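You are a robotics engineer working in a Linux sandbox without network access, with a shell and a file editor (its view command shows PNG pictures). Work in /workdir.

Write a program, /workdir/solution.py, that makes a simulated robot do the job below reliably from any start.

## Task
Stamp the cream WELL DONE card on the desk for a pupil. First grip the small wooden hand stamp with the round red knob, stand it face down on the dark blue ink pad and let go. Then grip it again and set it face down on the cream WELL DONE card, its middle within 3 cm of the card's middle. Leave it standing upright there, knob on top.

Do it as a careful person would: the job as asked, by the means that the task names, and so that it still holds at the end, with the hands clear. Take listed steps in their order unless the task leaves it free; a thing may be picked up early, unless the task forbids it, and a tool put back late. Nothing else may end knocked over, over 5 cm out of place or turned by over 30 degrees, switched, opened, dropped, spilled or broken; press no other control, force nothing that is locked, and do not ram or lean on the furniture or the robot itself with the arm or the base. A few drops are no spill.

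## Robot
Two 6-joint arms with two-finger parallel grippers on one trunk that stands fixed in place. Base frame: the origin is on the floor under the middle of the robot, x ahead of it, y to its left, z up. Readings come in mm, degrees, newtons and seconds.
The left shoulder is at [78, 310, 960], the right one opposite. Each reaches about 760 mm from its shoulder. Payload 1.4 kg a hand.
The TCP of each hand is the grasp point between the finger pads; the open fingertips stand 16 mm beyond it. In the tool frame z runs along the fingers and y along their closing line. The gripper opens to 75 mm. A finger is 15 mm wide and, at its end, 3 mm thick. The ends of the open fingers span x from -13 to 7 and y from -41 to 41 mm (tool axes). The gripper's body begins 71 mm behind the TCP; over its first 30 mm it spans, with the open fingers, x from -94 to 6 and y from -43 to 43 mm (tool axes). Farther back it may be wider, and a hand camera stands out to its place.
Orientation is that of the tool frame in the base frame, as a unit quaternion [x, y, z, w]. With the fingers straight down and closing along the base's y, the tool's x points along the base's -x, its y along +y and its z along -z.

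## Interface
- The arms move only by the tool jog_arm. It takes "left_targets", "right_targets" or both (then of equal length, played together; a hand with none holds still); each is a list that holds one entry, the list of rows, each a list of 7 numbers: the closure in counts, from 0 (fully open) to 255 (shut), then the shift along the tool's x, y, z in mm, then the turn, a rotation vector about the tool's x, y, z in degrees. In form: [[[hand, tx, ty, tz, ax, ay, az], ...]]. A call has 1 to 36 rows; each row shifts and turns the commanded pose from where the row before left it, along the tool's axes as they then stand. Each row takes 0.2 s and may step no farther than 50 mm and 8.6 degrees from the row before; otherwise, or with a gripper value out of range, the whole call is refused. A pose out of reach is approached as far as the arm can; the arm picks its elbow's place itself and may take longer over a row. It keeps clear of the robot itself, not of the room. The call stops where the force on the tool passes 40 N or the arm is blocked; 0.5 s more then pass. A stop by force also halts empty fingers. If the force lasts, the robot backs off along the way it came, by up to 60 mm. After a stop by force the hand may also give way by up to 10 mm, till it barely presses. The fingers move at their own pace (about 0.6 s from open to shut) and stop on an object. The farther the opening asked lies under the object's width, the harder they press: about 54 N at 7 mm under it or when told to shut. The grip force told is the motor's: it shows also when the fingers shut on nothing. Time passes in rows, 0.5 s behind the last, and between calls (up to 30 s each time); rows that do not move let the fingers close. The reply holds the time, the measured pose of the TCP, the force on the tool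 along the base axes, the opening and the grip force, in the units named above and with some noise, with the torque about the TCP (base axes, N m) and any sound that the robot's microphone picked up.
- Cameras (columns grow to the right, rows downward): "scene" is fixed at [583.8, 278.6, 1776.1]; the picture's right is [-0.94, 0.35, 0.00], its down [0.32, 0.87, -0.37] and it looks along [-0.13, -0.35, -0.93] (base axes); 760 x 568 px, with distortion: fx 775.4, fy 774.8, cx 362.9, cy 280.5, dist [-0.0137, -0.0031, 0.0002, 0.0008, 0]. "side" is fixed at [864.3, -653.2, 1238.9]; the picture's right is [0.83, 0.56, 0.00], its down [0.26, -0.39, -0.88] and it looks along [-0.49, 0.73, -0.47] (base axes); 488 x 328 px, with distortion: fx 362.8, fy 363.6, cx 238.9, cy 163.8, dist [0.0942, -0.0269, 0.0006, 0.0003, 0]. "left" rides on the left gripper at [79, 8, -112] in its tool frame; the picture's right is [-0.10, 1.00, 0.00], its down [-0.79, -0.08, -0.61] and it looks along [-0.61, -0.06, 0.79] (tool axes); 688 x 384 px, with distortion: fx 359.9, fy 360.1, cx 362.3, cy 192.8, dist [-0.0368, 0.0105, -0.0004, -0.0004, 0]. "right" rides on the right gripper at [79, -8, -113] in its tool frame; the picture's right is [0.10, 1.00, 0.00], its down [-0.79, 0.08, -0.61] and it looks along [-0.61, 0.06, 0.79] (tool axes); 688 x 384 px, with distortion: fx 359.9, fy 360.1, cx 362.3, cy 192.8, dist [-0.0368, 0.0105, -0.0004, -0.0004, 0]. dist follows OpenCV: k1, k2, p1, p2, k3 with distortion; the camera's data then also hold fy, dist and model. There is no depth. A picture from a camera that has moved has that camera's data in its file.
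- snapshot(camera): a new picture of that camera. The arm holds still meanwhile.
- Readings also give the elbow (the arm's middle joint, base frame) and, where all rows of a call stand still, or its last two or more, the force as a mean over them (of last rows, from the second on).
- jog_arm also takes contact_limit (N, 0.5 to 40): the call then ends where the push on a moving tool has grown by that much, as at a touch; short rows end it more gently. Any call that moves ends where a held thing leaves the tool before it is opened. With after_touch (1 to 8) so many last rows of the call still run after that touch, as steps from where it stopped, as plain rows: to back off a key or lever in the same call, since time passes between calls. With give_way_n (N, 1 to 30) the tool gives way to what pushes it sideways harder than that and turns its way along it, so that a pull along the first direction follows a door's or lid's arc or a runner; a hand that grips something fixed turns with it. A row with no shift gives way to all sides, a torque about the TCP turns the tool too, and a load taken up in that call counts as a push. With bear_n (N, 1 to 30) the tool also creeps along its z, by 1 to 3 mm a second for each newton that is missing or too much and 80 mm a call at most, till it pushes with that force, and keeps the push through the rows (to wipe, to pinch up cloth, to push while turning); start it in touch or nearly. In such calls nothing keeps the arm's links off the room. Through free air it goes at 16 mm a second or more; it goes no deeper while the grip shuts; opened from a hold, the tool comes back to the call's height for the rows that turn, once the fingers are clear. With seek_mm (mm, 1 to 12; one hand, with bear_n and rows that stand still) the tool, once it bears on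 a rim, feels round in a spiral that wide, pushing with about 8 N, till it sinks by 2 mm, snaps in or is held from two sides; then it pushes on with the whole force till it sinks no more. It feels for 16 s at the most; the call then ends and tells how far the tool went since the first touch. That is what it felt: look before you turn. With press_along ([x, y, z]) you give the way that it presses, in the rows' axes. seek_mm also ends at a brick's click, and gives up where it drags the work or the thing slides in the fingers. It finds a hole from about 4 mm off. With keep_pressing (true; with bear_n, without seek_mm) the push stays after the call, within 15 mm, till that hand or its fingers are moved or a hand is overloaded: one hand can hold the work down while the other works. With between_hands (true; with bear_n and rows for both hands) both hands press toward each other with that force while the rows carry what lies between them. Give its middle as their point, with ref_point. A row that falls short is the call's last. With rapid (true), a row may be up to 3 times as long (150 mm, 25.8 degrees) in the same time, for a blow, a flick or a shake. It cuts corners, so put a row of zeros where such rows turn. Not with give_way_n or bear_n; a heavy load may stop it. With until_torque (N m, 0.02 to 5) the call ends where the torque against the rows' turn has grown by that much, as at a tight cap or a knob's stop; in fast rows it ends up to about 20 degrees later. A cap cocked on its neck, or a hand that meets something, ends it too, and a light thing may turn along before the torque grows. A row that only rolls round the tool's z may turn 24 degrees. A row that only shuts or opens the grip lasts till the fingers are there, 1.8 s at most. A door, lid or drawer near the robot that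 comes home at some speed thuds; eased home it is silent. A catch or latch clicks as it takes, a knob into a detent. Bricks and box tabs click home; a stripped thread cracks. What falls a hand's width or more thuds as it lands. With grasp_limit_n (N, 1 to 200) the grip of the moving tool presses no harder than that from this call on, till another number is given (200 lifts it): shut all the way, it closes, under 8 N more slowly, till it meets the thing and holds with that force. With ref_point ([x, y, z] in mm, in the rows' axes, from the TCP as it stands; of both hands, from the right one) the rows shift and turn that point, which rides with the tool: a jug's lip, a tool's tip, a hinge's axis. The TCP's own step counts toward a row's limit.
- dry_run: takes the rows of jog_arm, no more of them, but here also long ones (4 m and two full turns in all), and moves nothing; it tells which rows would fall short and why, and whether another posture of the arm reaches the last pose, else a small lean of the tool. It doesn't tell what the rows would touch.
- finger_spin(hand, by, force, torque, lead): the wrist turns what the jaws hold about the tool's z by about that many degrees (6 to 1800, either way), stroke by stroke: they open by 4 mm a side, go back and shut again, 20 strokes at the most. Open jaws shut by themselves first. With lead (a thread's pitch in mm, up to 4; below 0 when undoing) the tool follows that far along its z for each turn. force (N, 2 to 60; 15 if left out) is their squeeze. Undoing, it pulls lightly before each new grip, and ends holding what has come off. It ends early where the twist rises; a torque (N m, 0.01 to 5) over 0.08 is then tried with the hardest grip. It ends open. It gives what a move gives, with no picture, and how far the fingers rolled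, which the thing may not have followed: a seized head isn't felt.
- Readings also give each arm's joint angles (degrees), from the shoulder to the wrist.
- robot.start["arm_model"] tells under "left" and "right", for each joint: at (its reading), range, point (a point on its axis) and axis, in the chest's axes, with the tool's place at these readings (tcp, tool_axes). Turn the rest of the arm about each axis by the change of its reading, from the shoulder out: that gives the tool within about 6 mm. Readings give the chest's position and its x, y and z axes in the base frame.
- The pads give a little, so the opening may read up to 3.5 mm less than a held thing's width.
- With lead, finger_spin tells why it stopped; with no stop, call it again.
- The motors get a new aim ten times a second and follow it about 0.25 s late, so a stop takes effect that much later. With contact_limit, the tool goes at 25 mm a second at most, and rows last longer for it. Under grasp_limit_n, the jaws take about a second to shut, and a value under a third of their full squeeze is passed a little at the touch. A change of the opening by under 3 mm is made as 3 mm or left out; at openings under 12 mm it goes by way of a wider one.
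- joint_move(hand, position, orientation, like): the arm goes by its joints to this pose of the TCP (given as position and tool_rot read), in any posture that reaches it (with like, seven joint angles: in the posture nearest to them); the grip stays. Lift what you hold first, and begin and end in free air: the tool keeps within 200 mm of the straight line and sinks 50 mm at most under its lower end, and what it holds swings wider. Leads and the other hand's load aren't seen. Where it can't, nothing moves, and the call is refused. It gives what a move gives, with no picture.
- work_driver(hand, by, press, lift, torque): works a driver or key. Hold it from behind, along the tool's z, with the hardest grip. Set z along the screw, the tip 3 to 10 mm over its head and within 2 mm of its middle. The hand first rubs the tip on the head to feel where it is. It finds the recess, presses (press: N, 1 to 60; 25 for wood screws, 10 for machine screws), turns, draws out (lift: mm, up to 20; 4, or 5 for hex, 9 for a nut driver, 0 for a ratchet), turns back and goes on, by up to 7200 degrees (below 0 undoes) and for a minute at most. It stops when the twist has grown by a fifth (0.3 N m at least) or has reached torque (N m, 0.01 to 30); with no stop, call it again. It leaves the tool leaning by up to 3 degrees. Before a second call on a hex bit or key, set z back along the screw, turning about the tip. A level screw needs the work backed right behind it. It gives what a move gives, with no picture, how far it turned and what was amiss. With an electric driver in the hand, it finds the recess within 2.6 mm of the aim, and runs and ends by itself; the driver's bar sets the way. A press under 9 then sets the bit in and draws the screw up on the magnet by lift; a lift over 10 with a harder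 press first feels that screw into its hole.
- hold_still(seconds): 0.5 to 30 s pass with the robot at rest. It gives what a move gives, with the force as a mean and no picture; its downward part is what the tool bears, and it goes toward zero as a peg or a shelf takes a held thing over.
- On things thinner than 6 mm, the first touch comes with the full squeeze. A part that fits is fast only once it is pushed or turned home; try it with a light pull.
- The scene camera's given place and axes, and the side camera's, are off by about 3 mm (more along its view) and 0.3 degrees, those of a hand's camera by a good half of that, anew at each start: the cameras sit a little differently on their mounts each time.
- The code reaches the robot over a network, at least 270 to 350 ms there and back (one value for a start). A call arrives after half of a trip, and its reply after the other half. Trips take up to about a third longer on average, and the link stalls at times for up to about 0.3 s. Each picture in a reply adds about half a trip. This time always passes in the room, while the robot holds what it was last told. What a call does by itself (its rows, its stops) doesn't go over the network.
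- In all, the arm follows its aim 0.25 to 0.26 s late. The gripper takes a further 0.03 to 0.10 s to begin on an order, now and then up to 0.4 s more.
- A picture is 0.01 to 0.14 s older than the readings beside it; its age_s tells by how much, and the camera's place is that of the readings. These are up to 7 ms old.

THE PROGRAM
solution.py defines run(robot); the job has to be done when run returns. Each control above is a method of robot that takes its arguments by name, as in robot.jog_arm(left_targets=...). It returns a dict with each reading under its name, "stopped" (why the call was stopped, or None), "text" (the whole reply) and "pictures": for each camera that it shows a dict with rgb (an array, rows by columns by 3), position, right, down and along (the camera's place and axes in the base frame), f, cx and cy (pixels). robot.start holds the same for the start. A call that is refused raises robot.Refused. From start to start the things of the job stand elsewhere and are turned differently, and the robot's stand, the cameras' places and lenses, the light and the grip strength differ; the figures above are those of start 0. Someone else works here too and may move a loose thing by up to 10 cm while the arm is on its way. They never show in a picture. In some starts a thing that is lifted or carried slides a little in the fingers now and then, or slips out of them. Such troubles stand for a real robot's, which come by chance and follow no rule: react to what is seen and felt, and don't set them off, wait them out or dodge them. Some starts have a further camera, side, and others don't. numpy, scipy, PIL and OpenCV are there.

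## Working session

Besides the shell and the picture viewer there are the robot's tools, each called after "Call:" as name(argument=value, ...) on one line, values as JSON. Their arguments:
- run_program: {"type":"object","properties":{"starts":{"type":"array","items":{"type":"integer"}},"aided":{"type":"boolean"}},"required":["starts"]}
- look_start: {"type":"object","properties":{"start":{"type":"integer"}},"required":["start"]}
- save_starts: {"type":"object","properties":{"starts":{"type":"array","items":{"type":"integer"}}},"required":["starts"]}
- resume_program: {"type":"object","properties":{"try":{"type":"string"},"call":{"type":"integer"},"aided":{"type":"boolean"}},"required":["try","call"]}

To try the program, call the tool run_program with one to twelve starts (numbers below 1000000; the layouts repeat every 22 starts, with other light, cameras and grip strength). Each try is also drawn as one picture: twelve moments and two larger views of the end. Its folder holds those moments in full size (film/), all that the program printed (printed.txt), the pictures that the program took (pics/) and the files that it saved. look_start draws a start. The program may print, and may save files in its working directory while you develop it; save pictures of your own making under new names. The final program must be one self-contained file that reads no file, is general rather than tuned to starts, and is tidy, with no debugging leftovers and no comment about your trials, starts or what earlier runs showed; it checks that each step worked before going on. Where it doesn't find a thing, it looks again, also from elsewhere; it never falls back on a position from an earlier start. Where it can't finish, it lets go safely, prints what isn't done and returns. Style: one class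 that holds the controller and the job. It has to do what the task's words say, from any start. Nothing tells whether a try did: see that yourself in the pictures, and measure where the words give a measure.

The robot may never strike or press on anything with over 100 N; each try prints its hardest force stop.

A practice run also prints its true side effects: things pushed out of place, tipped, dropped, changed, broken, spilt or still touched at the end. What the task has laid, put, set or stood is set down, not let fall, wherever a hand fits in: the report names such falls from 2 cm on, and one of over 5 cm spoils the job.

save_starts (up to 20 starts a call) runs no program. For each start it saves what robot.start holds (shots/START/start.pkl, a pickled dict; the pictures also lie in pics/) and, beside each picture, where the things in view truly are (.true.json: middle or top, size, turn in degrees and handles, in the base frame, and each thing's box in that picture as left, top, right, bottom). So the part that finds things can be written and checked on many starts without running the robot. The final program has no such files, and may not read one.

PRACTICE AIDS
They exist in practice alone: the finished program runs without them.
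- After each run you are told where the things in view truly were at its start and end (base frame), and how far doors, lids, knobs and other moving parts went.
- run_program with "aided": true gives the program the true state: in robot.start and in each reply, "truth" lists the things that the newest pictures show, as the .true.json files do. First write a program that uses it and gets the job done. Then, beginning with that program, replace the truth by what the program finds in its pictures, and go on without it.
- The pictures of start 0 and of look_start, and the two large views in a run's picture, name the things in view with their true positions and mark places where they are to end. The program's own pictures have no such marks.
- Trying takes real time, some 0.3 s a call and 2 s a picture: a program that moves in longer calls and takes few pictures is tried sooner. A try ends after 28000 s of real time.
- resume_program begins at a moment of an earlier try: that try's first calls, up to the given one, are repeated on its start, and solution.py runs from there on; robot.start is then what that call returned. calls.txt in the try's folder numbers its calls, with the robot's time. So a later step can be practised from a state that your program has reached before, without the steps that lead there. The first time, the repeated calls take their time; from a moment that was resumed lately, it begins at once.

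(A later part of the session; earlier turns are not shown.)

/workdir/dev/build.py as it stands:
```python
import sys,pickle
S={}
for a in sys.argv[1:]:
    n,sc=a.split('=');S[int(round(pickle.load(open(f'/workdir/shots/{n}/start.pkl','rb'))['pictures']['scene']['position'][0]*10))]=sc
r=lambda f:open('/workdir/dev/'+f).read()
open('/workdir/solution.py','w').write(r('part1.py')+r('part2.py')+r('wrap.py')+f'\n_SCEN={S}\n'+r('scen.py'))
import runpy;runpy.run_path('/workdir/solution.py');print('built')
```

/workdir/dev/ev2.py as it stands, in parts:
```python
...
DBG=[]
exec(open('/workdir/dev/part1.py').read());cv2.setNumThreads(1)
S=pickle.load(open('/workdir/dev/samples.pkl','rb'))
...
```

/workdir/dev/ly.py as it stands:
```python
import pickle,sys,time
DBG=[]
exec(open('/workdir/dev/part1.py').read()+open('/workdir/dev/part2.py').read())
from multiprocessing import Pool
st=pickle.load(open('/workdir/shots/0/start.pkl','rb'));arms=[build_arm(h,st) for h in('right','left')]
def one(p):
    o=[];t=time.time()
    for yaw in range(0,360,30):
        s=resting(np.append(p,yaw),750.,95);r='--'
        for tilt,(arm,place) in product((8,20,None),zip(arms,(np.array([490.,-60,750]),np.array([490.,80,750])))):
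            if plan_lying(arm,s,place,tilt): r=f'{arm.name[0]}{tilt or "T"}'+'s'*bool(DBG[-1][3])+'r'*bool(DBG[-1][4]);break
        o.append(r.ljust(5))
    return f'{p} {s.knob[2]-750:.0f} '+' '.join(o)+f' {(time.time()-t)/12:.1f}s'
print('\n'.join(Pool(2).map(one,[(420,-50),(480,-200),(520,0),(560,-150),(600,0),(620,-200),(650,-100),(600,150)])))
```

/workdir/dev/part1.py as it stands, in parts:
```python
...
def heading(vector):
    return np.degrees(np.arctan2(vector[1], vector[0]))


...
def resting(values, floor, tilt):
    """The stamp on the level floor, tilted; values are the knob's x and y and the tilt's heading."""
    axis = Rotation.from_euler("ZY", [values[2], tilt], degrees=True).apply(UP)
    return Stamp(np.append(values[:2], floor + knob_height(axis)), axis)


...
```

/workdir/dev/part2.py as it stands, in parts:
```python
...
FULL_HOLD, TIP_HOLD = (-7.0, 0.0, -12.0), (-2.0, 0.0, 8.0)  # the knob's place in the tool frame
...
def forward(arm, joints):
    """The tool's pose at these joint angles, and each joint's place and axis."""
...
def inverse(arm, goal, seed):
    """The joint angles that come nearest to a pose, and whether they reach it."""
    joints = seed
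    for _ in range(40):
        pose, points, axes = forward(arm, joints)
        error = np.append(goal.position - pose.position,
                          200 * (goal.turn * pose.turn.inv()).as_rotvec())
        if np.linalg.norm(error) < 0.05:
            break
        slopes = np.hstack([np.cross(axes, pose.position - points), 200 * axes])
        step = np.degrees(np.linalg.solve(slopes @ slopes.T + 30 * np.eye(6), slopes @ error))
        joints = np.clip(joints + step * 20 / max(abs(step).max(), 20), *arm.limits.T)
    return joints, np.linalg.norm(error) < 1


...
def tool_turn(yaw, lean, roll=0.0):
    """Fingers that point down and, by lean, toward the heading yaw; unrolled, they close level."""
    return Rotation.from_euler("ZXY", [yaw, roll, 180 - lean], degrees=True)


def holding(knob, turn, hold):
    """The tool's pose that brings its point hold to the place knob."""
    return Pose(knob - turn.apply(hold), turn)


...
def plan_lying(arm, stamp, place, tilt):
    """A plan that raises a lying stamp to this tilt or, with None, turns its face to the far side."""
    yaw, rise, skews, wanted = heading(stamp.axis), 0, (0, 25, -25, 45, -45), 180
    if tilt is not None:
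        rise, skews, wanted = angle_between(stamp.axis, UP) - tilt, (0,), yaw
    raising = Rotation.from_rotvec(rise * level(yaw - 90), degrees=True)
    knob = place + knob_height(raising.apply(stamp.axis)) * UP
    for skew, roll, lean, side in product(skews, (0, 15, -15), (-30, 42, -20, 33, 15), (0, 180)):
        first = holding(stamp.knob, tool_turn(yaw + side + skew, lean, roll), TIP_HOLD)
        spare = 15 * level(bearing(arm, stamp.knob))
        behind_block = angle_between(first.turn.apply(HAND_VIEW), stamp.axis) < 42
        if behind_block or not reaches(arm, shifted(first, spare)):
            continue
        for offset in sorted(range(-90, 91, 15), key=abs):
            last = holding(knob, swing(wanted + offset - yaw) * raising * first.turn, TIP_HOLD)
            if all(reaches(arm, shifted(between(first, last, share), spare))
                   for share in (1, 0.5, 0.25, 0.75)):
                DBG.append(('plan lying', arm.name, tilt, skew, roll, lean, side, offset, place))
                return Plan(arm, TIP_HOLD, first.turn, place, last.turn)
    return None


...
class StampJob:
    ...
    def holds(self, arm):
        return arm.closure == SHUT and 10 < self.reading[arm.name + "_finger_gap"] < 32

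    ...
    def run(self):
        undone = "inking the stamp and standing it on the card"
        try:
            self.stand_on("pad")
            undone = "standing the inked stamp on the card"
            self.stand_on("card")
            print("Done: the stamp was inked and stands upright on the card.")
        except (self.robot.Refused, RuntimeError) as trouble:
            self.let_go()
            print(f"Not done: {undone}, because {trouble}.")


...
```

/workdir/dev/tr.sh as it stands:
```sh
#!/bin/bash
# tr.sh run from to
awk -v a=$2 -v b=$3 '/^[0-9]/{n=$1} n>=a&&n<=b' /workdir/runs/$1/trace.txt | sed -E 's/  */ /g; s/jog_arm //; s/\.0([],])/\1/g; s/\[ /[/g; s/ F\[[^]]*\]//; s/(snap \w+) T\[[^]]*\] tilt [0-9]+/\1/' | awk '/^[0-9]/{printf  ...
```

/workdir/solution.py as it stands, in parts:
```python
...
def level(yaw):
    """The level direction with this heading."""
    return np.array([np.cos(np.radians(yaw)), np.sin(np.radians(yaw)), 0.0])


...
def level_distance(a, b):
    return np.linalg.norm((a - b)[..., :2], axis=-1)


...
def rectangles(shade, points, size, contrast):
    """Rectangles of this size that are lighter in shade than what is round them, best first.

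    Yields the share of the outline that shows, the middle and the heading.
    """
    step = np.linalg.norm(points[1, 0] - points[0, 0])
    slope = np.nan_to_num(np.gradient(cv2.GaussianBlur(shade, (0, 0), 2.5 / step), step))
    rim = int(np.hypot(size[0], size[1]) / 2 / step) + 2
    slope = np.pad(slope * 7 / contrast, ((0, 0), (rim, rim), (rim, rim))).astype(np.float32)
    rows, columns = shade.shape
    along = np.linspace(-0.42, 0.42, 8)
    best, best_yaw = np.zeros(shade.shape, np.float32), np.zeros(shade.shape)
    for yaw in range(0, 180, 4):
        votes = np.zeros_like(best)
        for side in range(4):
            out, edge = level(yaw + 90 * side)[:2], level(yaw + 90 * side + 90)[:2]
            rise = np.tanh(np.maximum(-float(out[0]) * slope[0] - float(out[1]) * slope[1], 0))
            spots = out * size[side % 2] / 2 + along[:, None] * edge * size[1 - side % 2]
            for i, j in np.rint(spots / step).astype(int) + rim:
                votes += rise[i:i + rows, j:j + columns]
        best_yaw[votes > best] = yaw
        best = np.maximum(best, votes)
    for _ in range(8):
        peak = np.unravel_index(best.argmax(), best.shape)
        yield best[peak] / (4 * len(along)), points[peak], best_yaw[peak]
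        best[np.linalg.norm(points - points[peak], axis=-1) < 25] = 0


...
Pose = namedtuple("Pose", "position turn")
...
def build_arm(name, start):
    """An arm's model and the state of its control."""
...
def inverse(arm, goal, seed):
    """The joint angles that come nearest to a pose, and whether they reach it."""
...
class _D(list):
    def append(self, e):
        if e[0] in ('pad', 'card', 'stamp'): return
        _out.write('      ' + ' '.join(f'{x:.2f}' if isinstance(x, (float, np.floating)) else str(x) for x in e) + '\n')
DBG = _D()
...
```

```bash
cd /workdir && dev/tr.sh 018_start40 57 77 | cut -c1-160; dev/tr.sh 018_start14 100 112 | cut -c1-140
```

```text
57 snap scene survey [605.7 -261.2 813.4] 0.00 0.00 [610. -256. 762.] [590. 42. 752.] FAKE card [23.9 49.5 0. ] plan right 51 [613.9 91.5 752. ]
58 right 19r t118.7 p[525.9, -269.1, 855.8] gap 58.5 0.0 T[616, -260, 794] tilt 0 
59 snap right sight 0.97 seen [619.9 -258.1 802.1] [-0.4 2. ] [-18.7 4.1 107.1]
60 right 10r t122.4 p[591.3, -260.9, 802.8] gap 58.5 0.1 T[616, -260, 794] tilt 0  track [-1.2 0.5 0.7]
61 snap right sight 0.98 seen [625.4 -255.9 804.4] [1.4 2.1] [-23. 2.6 25.5]
62 right 7r t125.6 p[632.9, -257.1, 792.4] gap 58.5 0.1 T[616, -260, 794] tilt 0  track [2.5 -0.2 1. ]
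63 snap right sight 0.97 seen [624. -257.5 806.5] [2.3 2.4] [-5.3 0.2 -15.8]
64 right 2r t128.0 p[632.7, -257.2, 792.3] gap 22.0 60.0 T[616, -259, 794] tilt 2 
65 right 3r t129.4 p[631.4, -256.7, 811.8] gap 22.0 59.5 T[615, -258, 813] tilt 2  track [-1.5 0.4 -0.6]
66 snap right sight 0.96 inhand [-5.6 2.3 -16. ] [2.4 4.3]
67 snap scene slab None
68 right 16r t135.5 p[630.7, 0.3, 810.8] gap 22.0 59.9 T[615, -7, 811] tilt 2  track [-1.4 -0. -1.3]
69 snap right sight 0.95 inhand [-5.7 2.4 -16.5] [1.1 5.3]
70 snap scene slab None
71 right 7r t139.8 p[625.5, 92.2, 791.5] gap 21.9 59.5 T[615, 80, 784] tilt 3 award card MOVED [601, 46, 751]->[603, 48, 751]  track [-5.9 -10.5 -20.2]
72 snap right sight 0.94 inhand [-5.2 2.1 -16.3] [0.8 5.7]
73 snap scene slab None
74 right 6r t143.9 p[633.1, 109.3, 791.8] gap 21.9 59.8 T[625, 100, 785] tilt 4 award card MOVED [603, 48, 751]->[614, 69, 751]  track [1.7 6.3 13.7] down 13.67
75 right 1r t144.9 p[634.7, 105.2, 790.3] gap 21.9 59.5 T[624, 100, 786] tilt 4 
76 right 2r t146.3 p[635.1, 105.9, 793.7] gap 58.9 0.1 T[631, 101, 783] tilt 0 award card MOVED [614, 69, 751]->[617, 69, 751] 
77 right 8r t148.9 p[595.7, 83.2, 856.3] gap 58.9 0.1 T[631, 101, 783] tilt 0  track [-2.6 3.2 -2.4]

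100 left 2r t203.8 p[505.9, -84.8, 799.1] gap 22.9 55.3 T[503, -77, 794] tilt 1 
101 left 3r t205.2 p[504.6, -83.5, 819.4] gap 22.9 54.8 T[501, -76, 814] tilt 1  track [-0.7 1.5 -0.4]
102 snap left sight 0.94 inhand [-7.5 -1.6 -15.6] [-4.1 -0.9]
103 snap scene slab [630. 4. 752.]
104 left 4r t208.5 p[548.6, -56, 816] gap 24.2 0.5 T[544, -50, 805] tilt 5  track [-2.4 1.1 -3. ]
105 snap left sight 0.93 inhand [-2.2 -1.5 -11.8] [-7.2 -4.1]
106 snap scene slab [630. 6. 752.]
107 left 7r t212.6 p[638.6, -6, 826.1] gap 22.4 54.8 T[635, 1, 811] tilt 10  track [-0. -1. 0.7]
108 snap left sight 0.93 inhand [1.5 -1.4 -8.8] [-9.3 -7.8]
109 snap scene slab None
110 left 9r t217.1 p[640.7, -6.9, 802.1] gap 22.4 54.5 T[638, 0, 787] tilt 10 award card MOVED [633, -2, 751]->[634, -2, 751]  track [1.5 -1
111 left 1r t218.0 p[640, -10.1, 802.6] gap 22.4 54.9 T[638, 0, 787] tilt 10 award card MOVED [634, -2, 751]->[634, -3, 751] 
112 left 2r t219.4 p[640.4, -9.1, 801.9] gap 58.5 0.0 T[643, 3, 783] tilt 0 
```

```bash
cd /workdir && python3 - <<'E'
import pickle,runpy
g=runpy.run_path('/workdir/solution.py');globals().update({k:v for k,v in g.items() if not k.startswith('__')})
L=pickle.load(open('runs/018_start40/log.pkl','rb'));st=L[0][2];arm=build_arm('right',st)
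P=Pose(np.array(st['right_position']),Rotation.from_quat(st['right_tool_rot']))
for i,(n,kw,r) in enumerate(L[:76]):
    if 'right_targets' not in kw: continue
    for row in kw['right_targets'][0]:
        P=Pose(P.position+P.turn.apply(row[1:4]),P.turn*Rotation.from_rotvec(row[4:],degrees=True))
        if i==71: arm.limits[2,0]=1;print('   row',P.position,inverse(arm,P,arm.at))
    if i in(68,71,74,75): print(i,'cmd',P.position,inverse(arm,P,arm.at)[0],'read',r['right_position'],r['right_joint angles'],r['stopped'],[l for l in r['text'].split('\n') if not l.startswith(('left','right','chest'))])
import glob
for f in sorted(glob.glob('runs/01*/log.pkl')):
    L=pickle.load(open(f,'rb'));m=min((r[h+'_joint angles'][3],i) for i,(n,kw,r) in enumerate(L) if n=='jog_arm' for h in('left','right'))
    if m[0]<26: print(f[5:-8],m,end='; ')
E
```

```text
68 cmd [631.6   2.6 807.3] [27.8 62.3 61.8  5.6 89.6 -0.4] read [630.7, 0.3, 810.8] [27.7, 61.3, 0.0, 63.2, 5.0, 89.8, 0.1] None ['time_s: 135.5']
   row [631.7   7.5 807.3] (array([28.2, 63. , 60.5,  6.2, 89.7, -0.3]), np.True_)
   row [631.9  21.1 807.4] (array([29.3, 65. , 56.6,  8.2, 90. , -0.1]), np.True_)
   row [632.1  41.2 807.4] (array([30.8, 68.3, 49.9, 11.6, 90.2,  0.1]), np.True_)
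   row [632.   64.1 807.5] (array([32.5, 73.2, 40.1, 16.5, 90.1,  0. ]), np.True_)
   row [631.4  85.  807.5] (array([33.9, 80.5, 25.3, 24. , 89.7, -0.3]), np.True_)
   row [622.5  93.2 789.7] (array([34.8, 86.7, 15.5, 29.3, 89.5, -0.4]), np.True_)
   row [617.8  94.9 780.7] (array([35.2, 87.4, 15.6, 29.5, 89.5, -0.4]), np.True_)
71 cmd [617.8  94.9 780.7] [35.2 87.4 15.6 29.5 89.5 -0.4] read [625.5, 92.2, 791.5] [34.7, 83.4, 0.0, 22.5, 24.7, 89.9, -0.4] None ['time_s: 139.8']
74 cmd [623.3 103.8 763.2] [35.7 90.2 15.5 23.8 90.5  0.4] read [633.1, 109.3, 791.8] [35.7, 88.4, 0.0, 15.0, 22.8, 90.6, 0.4] None ['time_s: 143.9']
75 cmd [633.1 109.3 791.8] [35.6 89.  13.8 23.3 90.5  0.3] read [634.7, 105.2, 790.3] [35.3, 87.8, 0.0, 16.3, 22.3, 90.5, 0.5] None ['time_s: 144.9']
014_start24 (25.3, 15); 014_start27 (19.9, 14); 018_start40 (14.3, 76); 
```

```bash
cd /workdir/dev && export OMP_NUM_THREADS=1; python3 - <<'E'
s=open('part2.py').read()
a='''        step = np.degrees(np.linalg.solve(slopes @ slopes.T + 30 * np.eye(6), slopes @ error))
'''
assert a in s
s=s.replace(a,'''        for _ in range(3):  # a joint at the end of its range leaves the work to the others
            step = np.degrees(np.linalg.solve(slopes @ slopes.T + 30 * np.eye(6), slopes @ error))
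            slopes[np.clip(joints + step, *arm.limits.T) == joints] = 0
''')
open('part2.py','w').write(s)
E
cd ..; python3 dev/build.py; python3 - <<'E'
import pickle,runpy
g=runpy.run_path('/workdir/solution.py');globals().update({k:v for k,v in g.items() if not k.startswith('__')})
st=pickle.load(open('shots/0/start.pkl','rb'));arm=build_arm('right',st);q=arm.at
for d in (660,680,690,700,710,730,700,680,660):
    goal=holding(np.append((arm.points[0]+d*level(35))[:2],830),tool_turn(35,51),FULL_HOLD);q,ok=inverse(arm,goal,q);p=forward(arm,q)[0]
    print(d,ok,q,p.position-goal.position,round(np.degrees((p.turn*goal.turn.inv()).magnitude()),1))
E
cd dev; python3 ly.py
```

```text
built
660 True [35.  66.3 52.1 10.6 90.   0. ] [-0. -0. -0.] 0.0
680 True [35.  74.9 34.8 19.3 90.   0. ] [-0. -0. -0.] 0.0
690 True [35.  85.2 14.  29.6 90.   0. ] [-0.5 -0.4 -0.1] 0.2
700 False [35.  85.7 14.  27.7 90.   0. ] [-4.8 -3.3 -0.4] 1.6
710 False [35.  86.2 14.  25.8 90.   0. ] [-9.1 -6.4 -0.7] 3.0
730 False [35.  87.1 14.  22.1 90.   0. ] [-18.4 -12.9  -1.1] 5.7
700 False [35.  85.7 14.  27.7 90.   0. ] [-4.8 -3.3 -0.4] 1.6
680 True [35.  74.9 34.8 19.3 90.   0. ] [-0. -0. -0.] 0.0
660 True [35.  66.3 52.1 10.6 90.   0. ] [-0. -0. -0.] 0.0
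(420, -50) 15 rTsr  l8r   l8    r8r   r8    r8    r8    r8r   r8    r8    r8    r8    0.7s
(480, -200) 15 rTsr  rTsr  r8r   r8    r8    r8    r8    r8r   r8    r8    r8    r8r   0.8s
(520, 0) 15 rTsr  rTs   l8r   l8    r8r   r8    r8    r8r   r8    r8    r8r   rTr   1.1s
(560, -150) 15 rTsr  rTsr  rTs   r8r   r8    r8    r8    r8r   r8    r8    r8r   rTsr  1.0s
(600, 0) 15 rTs   rTsr  rTs   l8r   l8    r8r   r8    r8r   r8    r8r   rTsr  rTr   1.8s
(620, -200) 15 rTs   rTs   rTsr  r20r  r8r   r8    r8    r8r   r8    r8r   r20r  rTs   1.2s
(650, -100) 15 rTs   rTs   rTs   rTsr  rTsr  r8r   r8    r8r   r8r   rTsr  rTs   rTs   2.4s
(600, 150) 15 lTs   lTsr  l20r  l8r   l8    l8    l8    l8    l8r   l20r  lTsr  lTs   2.3s
```

```bash
cd /workdir && python3 - <<'E'
s=open('dev/part2.py').read()
s=s.replace("except (self.robot.Refused, RuntimeError) as trouble:","except (self.robot.Refused, RuntimeError, ValueError, cv2.error) as trouble:")
s=s.replace('"""A plan that raises a lying stamp to this tilt or, with None, turns its face to the far side."""','"""A plan that raises a lying stamp to this tilt or, with None, turns its face away."""')
open('dev/part2.py','w').write(s)
s=open('dev/part1.py').read()
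s=s.replace('"""The stamp on the level floor, tilted; values are the knob\'s x and y and the tilt\'s heading."""','"""The stamp on the level floor; values are its knob\'s x and y and the heading of its tilt."""')
open('dev/part1.py','w').write(s)
E
cat > dev/final.sh <<'E'
#!/bin/bash
cd /workdir && cat dev/part1.py dev/part2.py | grep -v DBG > solution.py && python3 -c "import runpy;runpy.run_path('solution.py')" && awk 'length>100{print "long",NR}' solution.py; wc -l solution.py
E
chmod +x dev/final.sh; dev/final.sh; python3 -m pyflakes solution.py 2>&1 | head; grep -n -E "open\(|truth|pickle|print\(" solution.py; sed -n '/def reach_for/,$p' solution.py
```

```text
903 solution.py
python3.13: No module named pyflakes
896:            print("Done: the stamp was inked and stands upright on the card.")
899:            print(f"Not done: {undone}, because {trouble}.")
    def reach_for(self, plan, stamp):
        """Bring the open fingers round the knob. Gives the stamp as the hand sees it, or None."""
        arm, hold = plan.arm, plan.hold + np.array([0, plan.arm.sight_bias, 0])
        for other in self.arms:
            self.park(other)
        lookout = shifted(stood_off(holding(stamp.knob, plan.grip, hold), 90), 25 * UP)
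        if not self.travel(arm, folded(arm, bearing(arm, stamp.knob)), lookout):
            return None
        stamp = self.sight(arm, stamp, min(35 + 8 * self.doubts, 70))
        if stamp is None:
            self.doubts += 1
            return None
        slope = 0.4
        if is_lying(stamp):  # its block stands close beside the knob, and higher
            slope, arm.closure = 3.0, AJAR
        moved = self.move(arm, stood_off(holding(stamp.knob, plan.grip, hold), 35, slope), 50)
        for look in range(7):
            stamp = moved and self.sight(arm, stamp, 20)
            if not stamp:
                break
            error = self.in_tool(arm, stamp.knob) - hold
            close = abs(error) < np.array([3.5, 1.2, 3.5]) + 0.5 * look
            goal = holding(stamp.knob, plan.grip, hold)
            if close.all():
                return stamp
            if close[0] and close[2]:
                moved = self.nudge(arm, plan.grip.apply(error * (0, 1, 0)))
            else:  # friction spoils short steps to and fro, so each approach gets a run-up
                moved = ((look == 0 or self.move(arm, stood_off(goal, 25, slope), 40))
                         and self.move(arm, goal, 40))
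        self.back_off(arm)
        return None

    def back_off(self, arm):
        """Open the hand and take it away from the stamp."""
        for _ in range(3):
            if arm.closure == OPEN and self.reading[arm.name + "_finger_gap"] > 45:
                break
            self.set_fingers(arm, OPEN)
        self.nudge(arm, 65 * UP - 45 * level(bearing(arm, self.pose(arm).position)), 60)

    def set_down(self, arm, goal):
        """Lower the stamp till what it stands on holds the hand up, which should be at goal."""
        lowest, lag = goal.position[2] - 30, 0.0
        goal = shifted(goal, -4 * UP)
        while self.move(arm, goal, 20):
            lag = max(lag + self.pose(arm).position[2] - goal.position[2], 0)
            if lag > 5.5 or goal.position[2] < lowest:
                break
            goal = Pose(self.pose(arm).position - 4 * UP, goal.turn)
        self.jog(arm, [self.pose(arm)])  # takes the push off
        arm.aim, arm.way = arm.command, np.zeros(6)

    def carry(self, plan, stamp, slab=None):
        """Take the stamp up and set it down at the plan's place, or on the slab if that has moved.

        Tells whether it was set down there.
        """
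        seen = self.reach_for(plan, stamp)
        if seen is None:
            return False
        arm, place, hold = plan.arm, plan.place, self.in_tool(plan.arm, seen.knob)
        drift = seen.knob - stamp.knob
        drift[:2] *= 17 / np.hypot(20, level_distance(seen.knob, stamp.knob))  # the rest is a move
        origin = seen.knob - drift - np.append(KNOB_Z * stamp.axis[:2], knob_height(stamp.axis))
        self.set_fingers(arm, SHUT)

        def for_arm(point):
            """A point as the arm's readings have it, which differ from the fixed cameras'."""
            return point + swing(bearing(arm, point) - bearing(arm, origin)).apply(drift)

        def over(spot, height):
            """The pose that holds the stamp at this height over a spot."""
            turn = plan.grip if spot is origin else (
                swing(bearing(arm, spot) - bearing(arm, plan.place)) * plan.end)
            axis = (turn * plan.grip.inv()).apply(stamp.axis)
            knob = np.append(spot[:2] + KNOB_Z * axis[:2], height + knob_height(axis))
            return holding(for_arm(knob), turn, hold)

        stops = [origin, place]
        if slab and level_distance(origin, place) > 130:
            stops.insert(1, place + 100 * unit(origin - place))
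        while stops and self.holds(arm):
            spot = stops.pop(0)
            goal = over(spot, DESK_Z + CLEARANCE)
            if not self.move(arm, goal):
                stops = [] if spot is origin else [origin]
                continue
            picture, (position, turn) = self.picture(arm.name), self.pose(arm)
            held = Stamp(position + turn.apply(hold), (turn * plan.grip.inv()).apply(seen.axis))
            held = sight_stamp(picture, held, 20, 1.0, 0.04) or held
            hold = self.in_tool(arm, held.knob)
            arm.sight_bias = np.clip(hold[1], -5, 5)
            if slab:
                find = find_pad if slab.size == PAD_SIZE else find_card
                now = find(self.view_past(arm))
                if now and 8 < level_distance(now.top, place) < 120:
                    slab, place, stops = now, now.top, [now.top]
                    if not reaches(arm, over(place, place[2])):
                        stops = [origin]
                elif spot is place and self.doubts < 3 and not lies_under(
                        picture, slab._replace(top=for_arm(place)), held):
                    self.doubts += 1
                    stops = [origin]
        if self.holds(arm):
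            self.set_down(arm, over(spot, spot[2]))
        arrived = self.holds(arm) and spot is place
        self.back_off(arm)
        return arrived

    def bring(self, stamp, slab):
        """Stand the stamp on the slab or, if no arm does for both, where the other takes over."""
        inked = slab.size == CARD_SIZE  # then it would mark the desk
        plan = plan_upright(self.arms, stamp, slab.top, MOST_LEAN if inked else SAFE_LEAN)
        if plan:
            return self.carry(plan, stamp, slab)
        plan = plan_upright(self.arms, stamp, self.bare_spot(self.arms, 610, stamp.knob, slab.top))
        if plan is None or level_distance(plan.place, stamp.knob) < 20:
            raise RuntimeError("the arms don't reach that far")
        self.carry(plan, stamp)
        return False

    def stand_up(self, stamp):
        """Stand a fallen stamp on its face, or else lay it so that this can be done next."""
        places = [(arm, self.bare_spot([arm], 480, stamp.knob)) for arm in self.arms]
        for tilt, (arm, place) in product((8, 20, None), places):
            plan = plan_lying(arm, stamp, place, tilt)
            if plan:
                self.carry(plan, stamp)
                return
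        raise RuntimeError("the stamp has fallen over where no hand can take it")

    # ------------------------------------------------------------ the steps

    def stand_on(self, target):
        """Stand the stamp on the pad or the card and let go, till a fresh look shows it there."""
        placings = 0
        for _ in range(14):
            stamp, slab = self.survey(target)
            if is_lying(stamp):
                self.stand_up(stamp)
                placings = 0
            elif placings and level_distance(stamp.knob, slab.top) < min(12 + 5 * placings, 25):
                return
            else:
                placings = placings + 1 if self.bring(stamp, slab) else 0
        raise RuntimeError(f"the stamp would not come to stand on the {target}")

    def let_go(self):
        """Set down what a hand still holds, and draw the arms in."""
        for arm in self.arms:
            with suppress(self.robot.Refused, RuntimeError):
                if self.holds(arm):
                    self.set_down(arm, shifted(self.pose(arm), (PAD_SIZE[2] - CLEARANCE) * UP))
                if not arm.parked:
                    self.back_off(arm)
                self.park(arm)

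    def run(self):
        undone = "inking the stamp and standing it on the card"
        try:
            self.stand_on("pad")
            undone = "standing the inked stamp on the card"
            self.stand_on("card")
            print("Done: the stamp was inked and stands upright on the card.")
        except (self.robot.Refused, RuntimeError, ValueError, cv2.error) as trouble:
            self.let_go()
            print(f"Not done: {undone}, because {trouble}.")


def run(robot):
    StampJob(robot).run()
```

```bash
cd /workdir && python3 - <<'E'
s=open('dev/part2.py').read()
def rep(a,b):
    global s
    assert s.count(a)==1,a
    s=s.replace(a,b)
rep('''        drift = seen.knob - stamp.knob
        drift[:2] *= 17 / np.hypot(20, level_distance(seen.knob, stamp.knob))  # the rest is a move
''','''        # The arm's readings drift from the fixed cameras' by some mm; more means a moved stamp.
        drift = seen.knob - stamp.knob
        drift[:2] *= 17 / np.hypot(20, level_distance(seen.knob, stamp.knob))
''')
rep('''"""A point as the arm's readings have it, which differ from the fixed cameras'."""''','''"""A point of the fixed cameras as the arm's readings have it."""''')
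rep('''        while stops and self.holds(arm):
''','''        for _ in range(8):
            if not (stops and self.holds(arm)):
                break
''')
open('dev/part2.py','w').write(s)
E
dev/final.sh; python3 - <<'E'
import ast,re
s=open('/workdir/solution.py').read();t=ast.parse(s)
names=[n.name for n in ast.walk(t) if isinstance(n,ast.FunctionDef)]+[x.id for n in t.body if isinstance(n,ast.Assign) for tg in n.targets for x in ast.walk(tg) if isinstance(x,ast.Name)]+[a.asname or a.name for n in t.body if isinstance(n,(ast.Import,ast.ImportFrom)) for a in n.names]
print('unused',[n for n in names if len(re.findall(r'\b'+n+r'\b',s))<2])
E
```

```text
906 solution.py
unused ['__init__']
```

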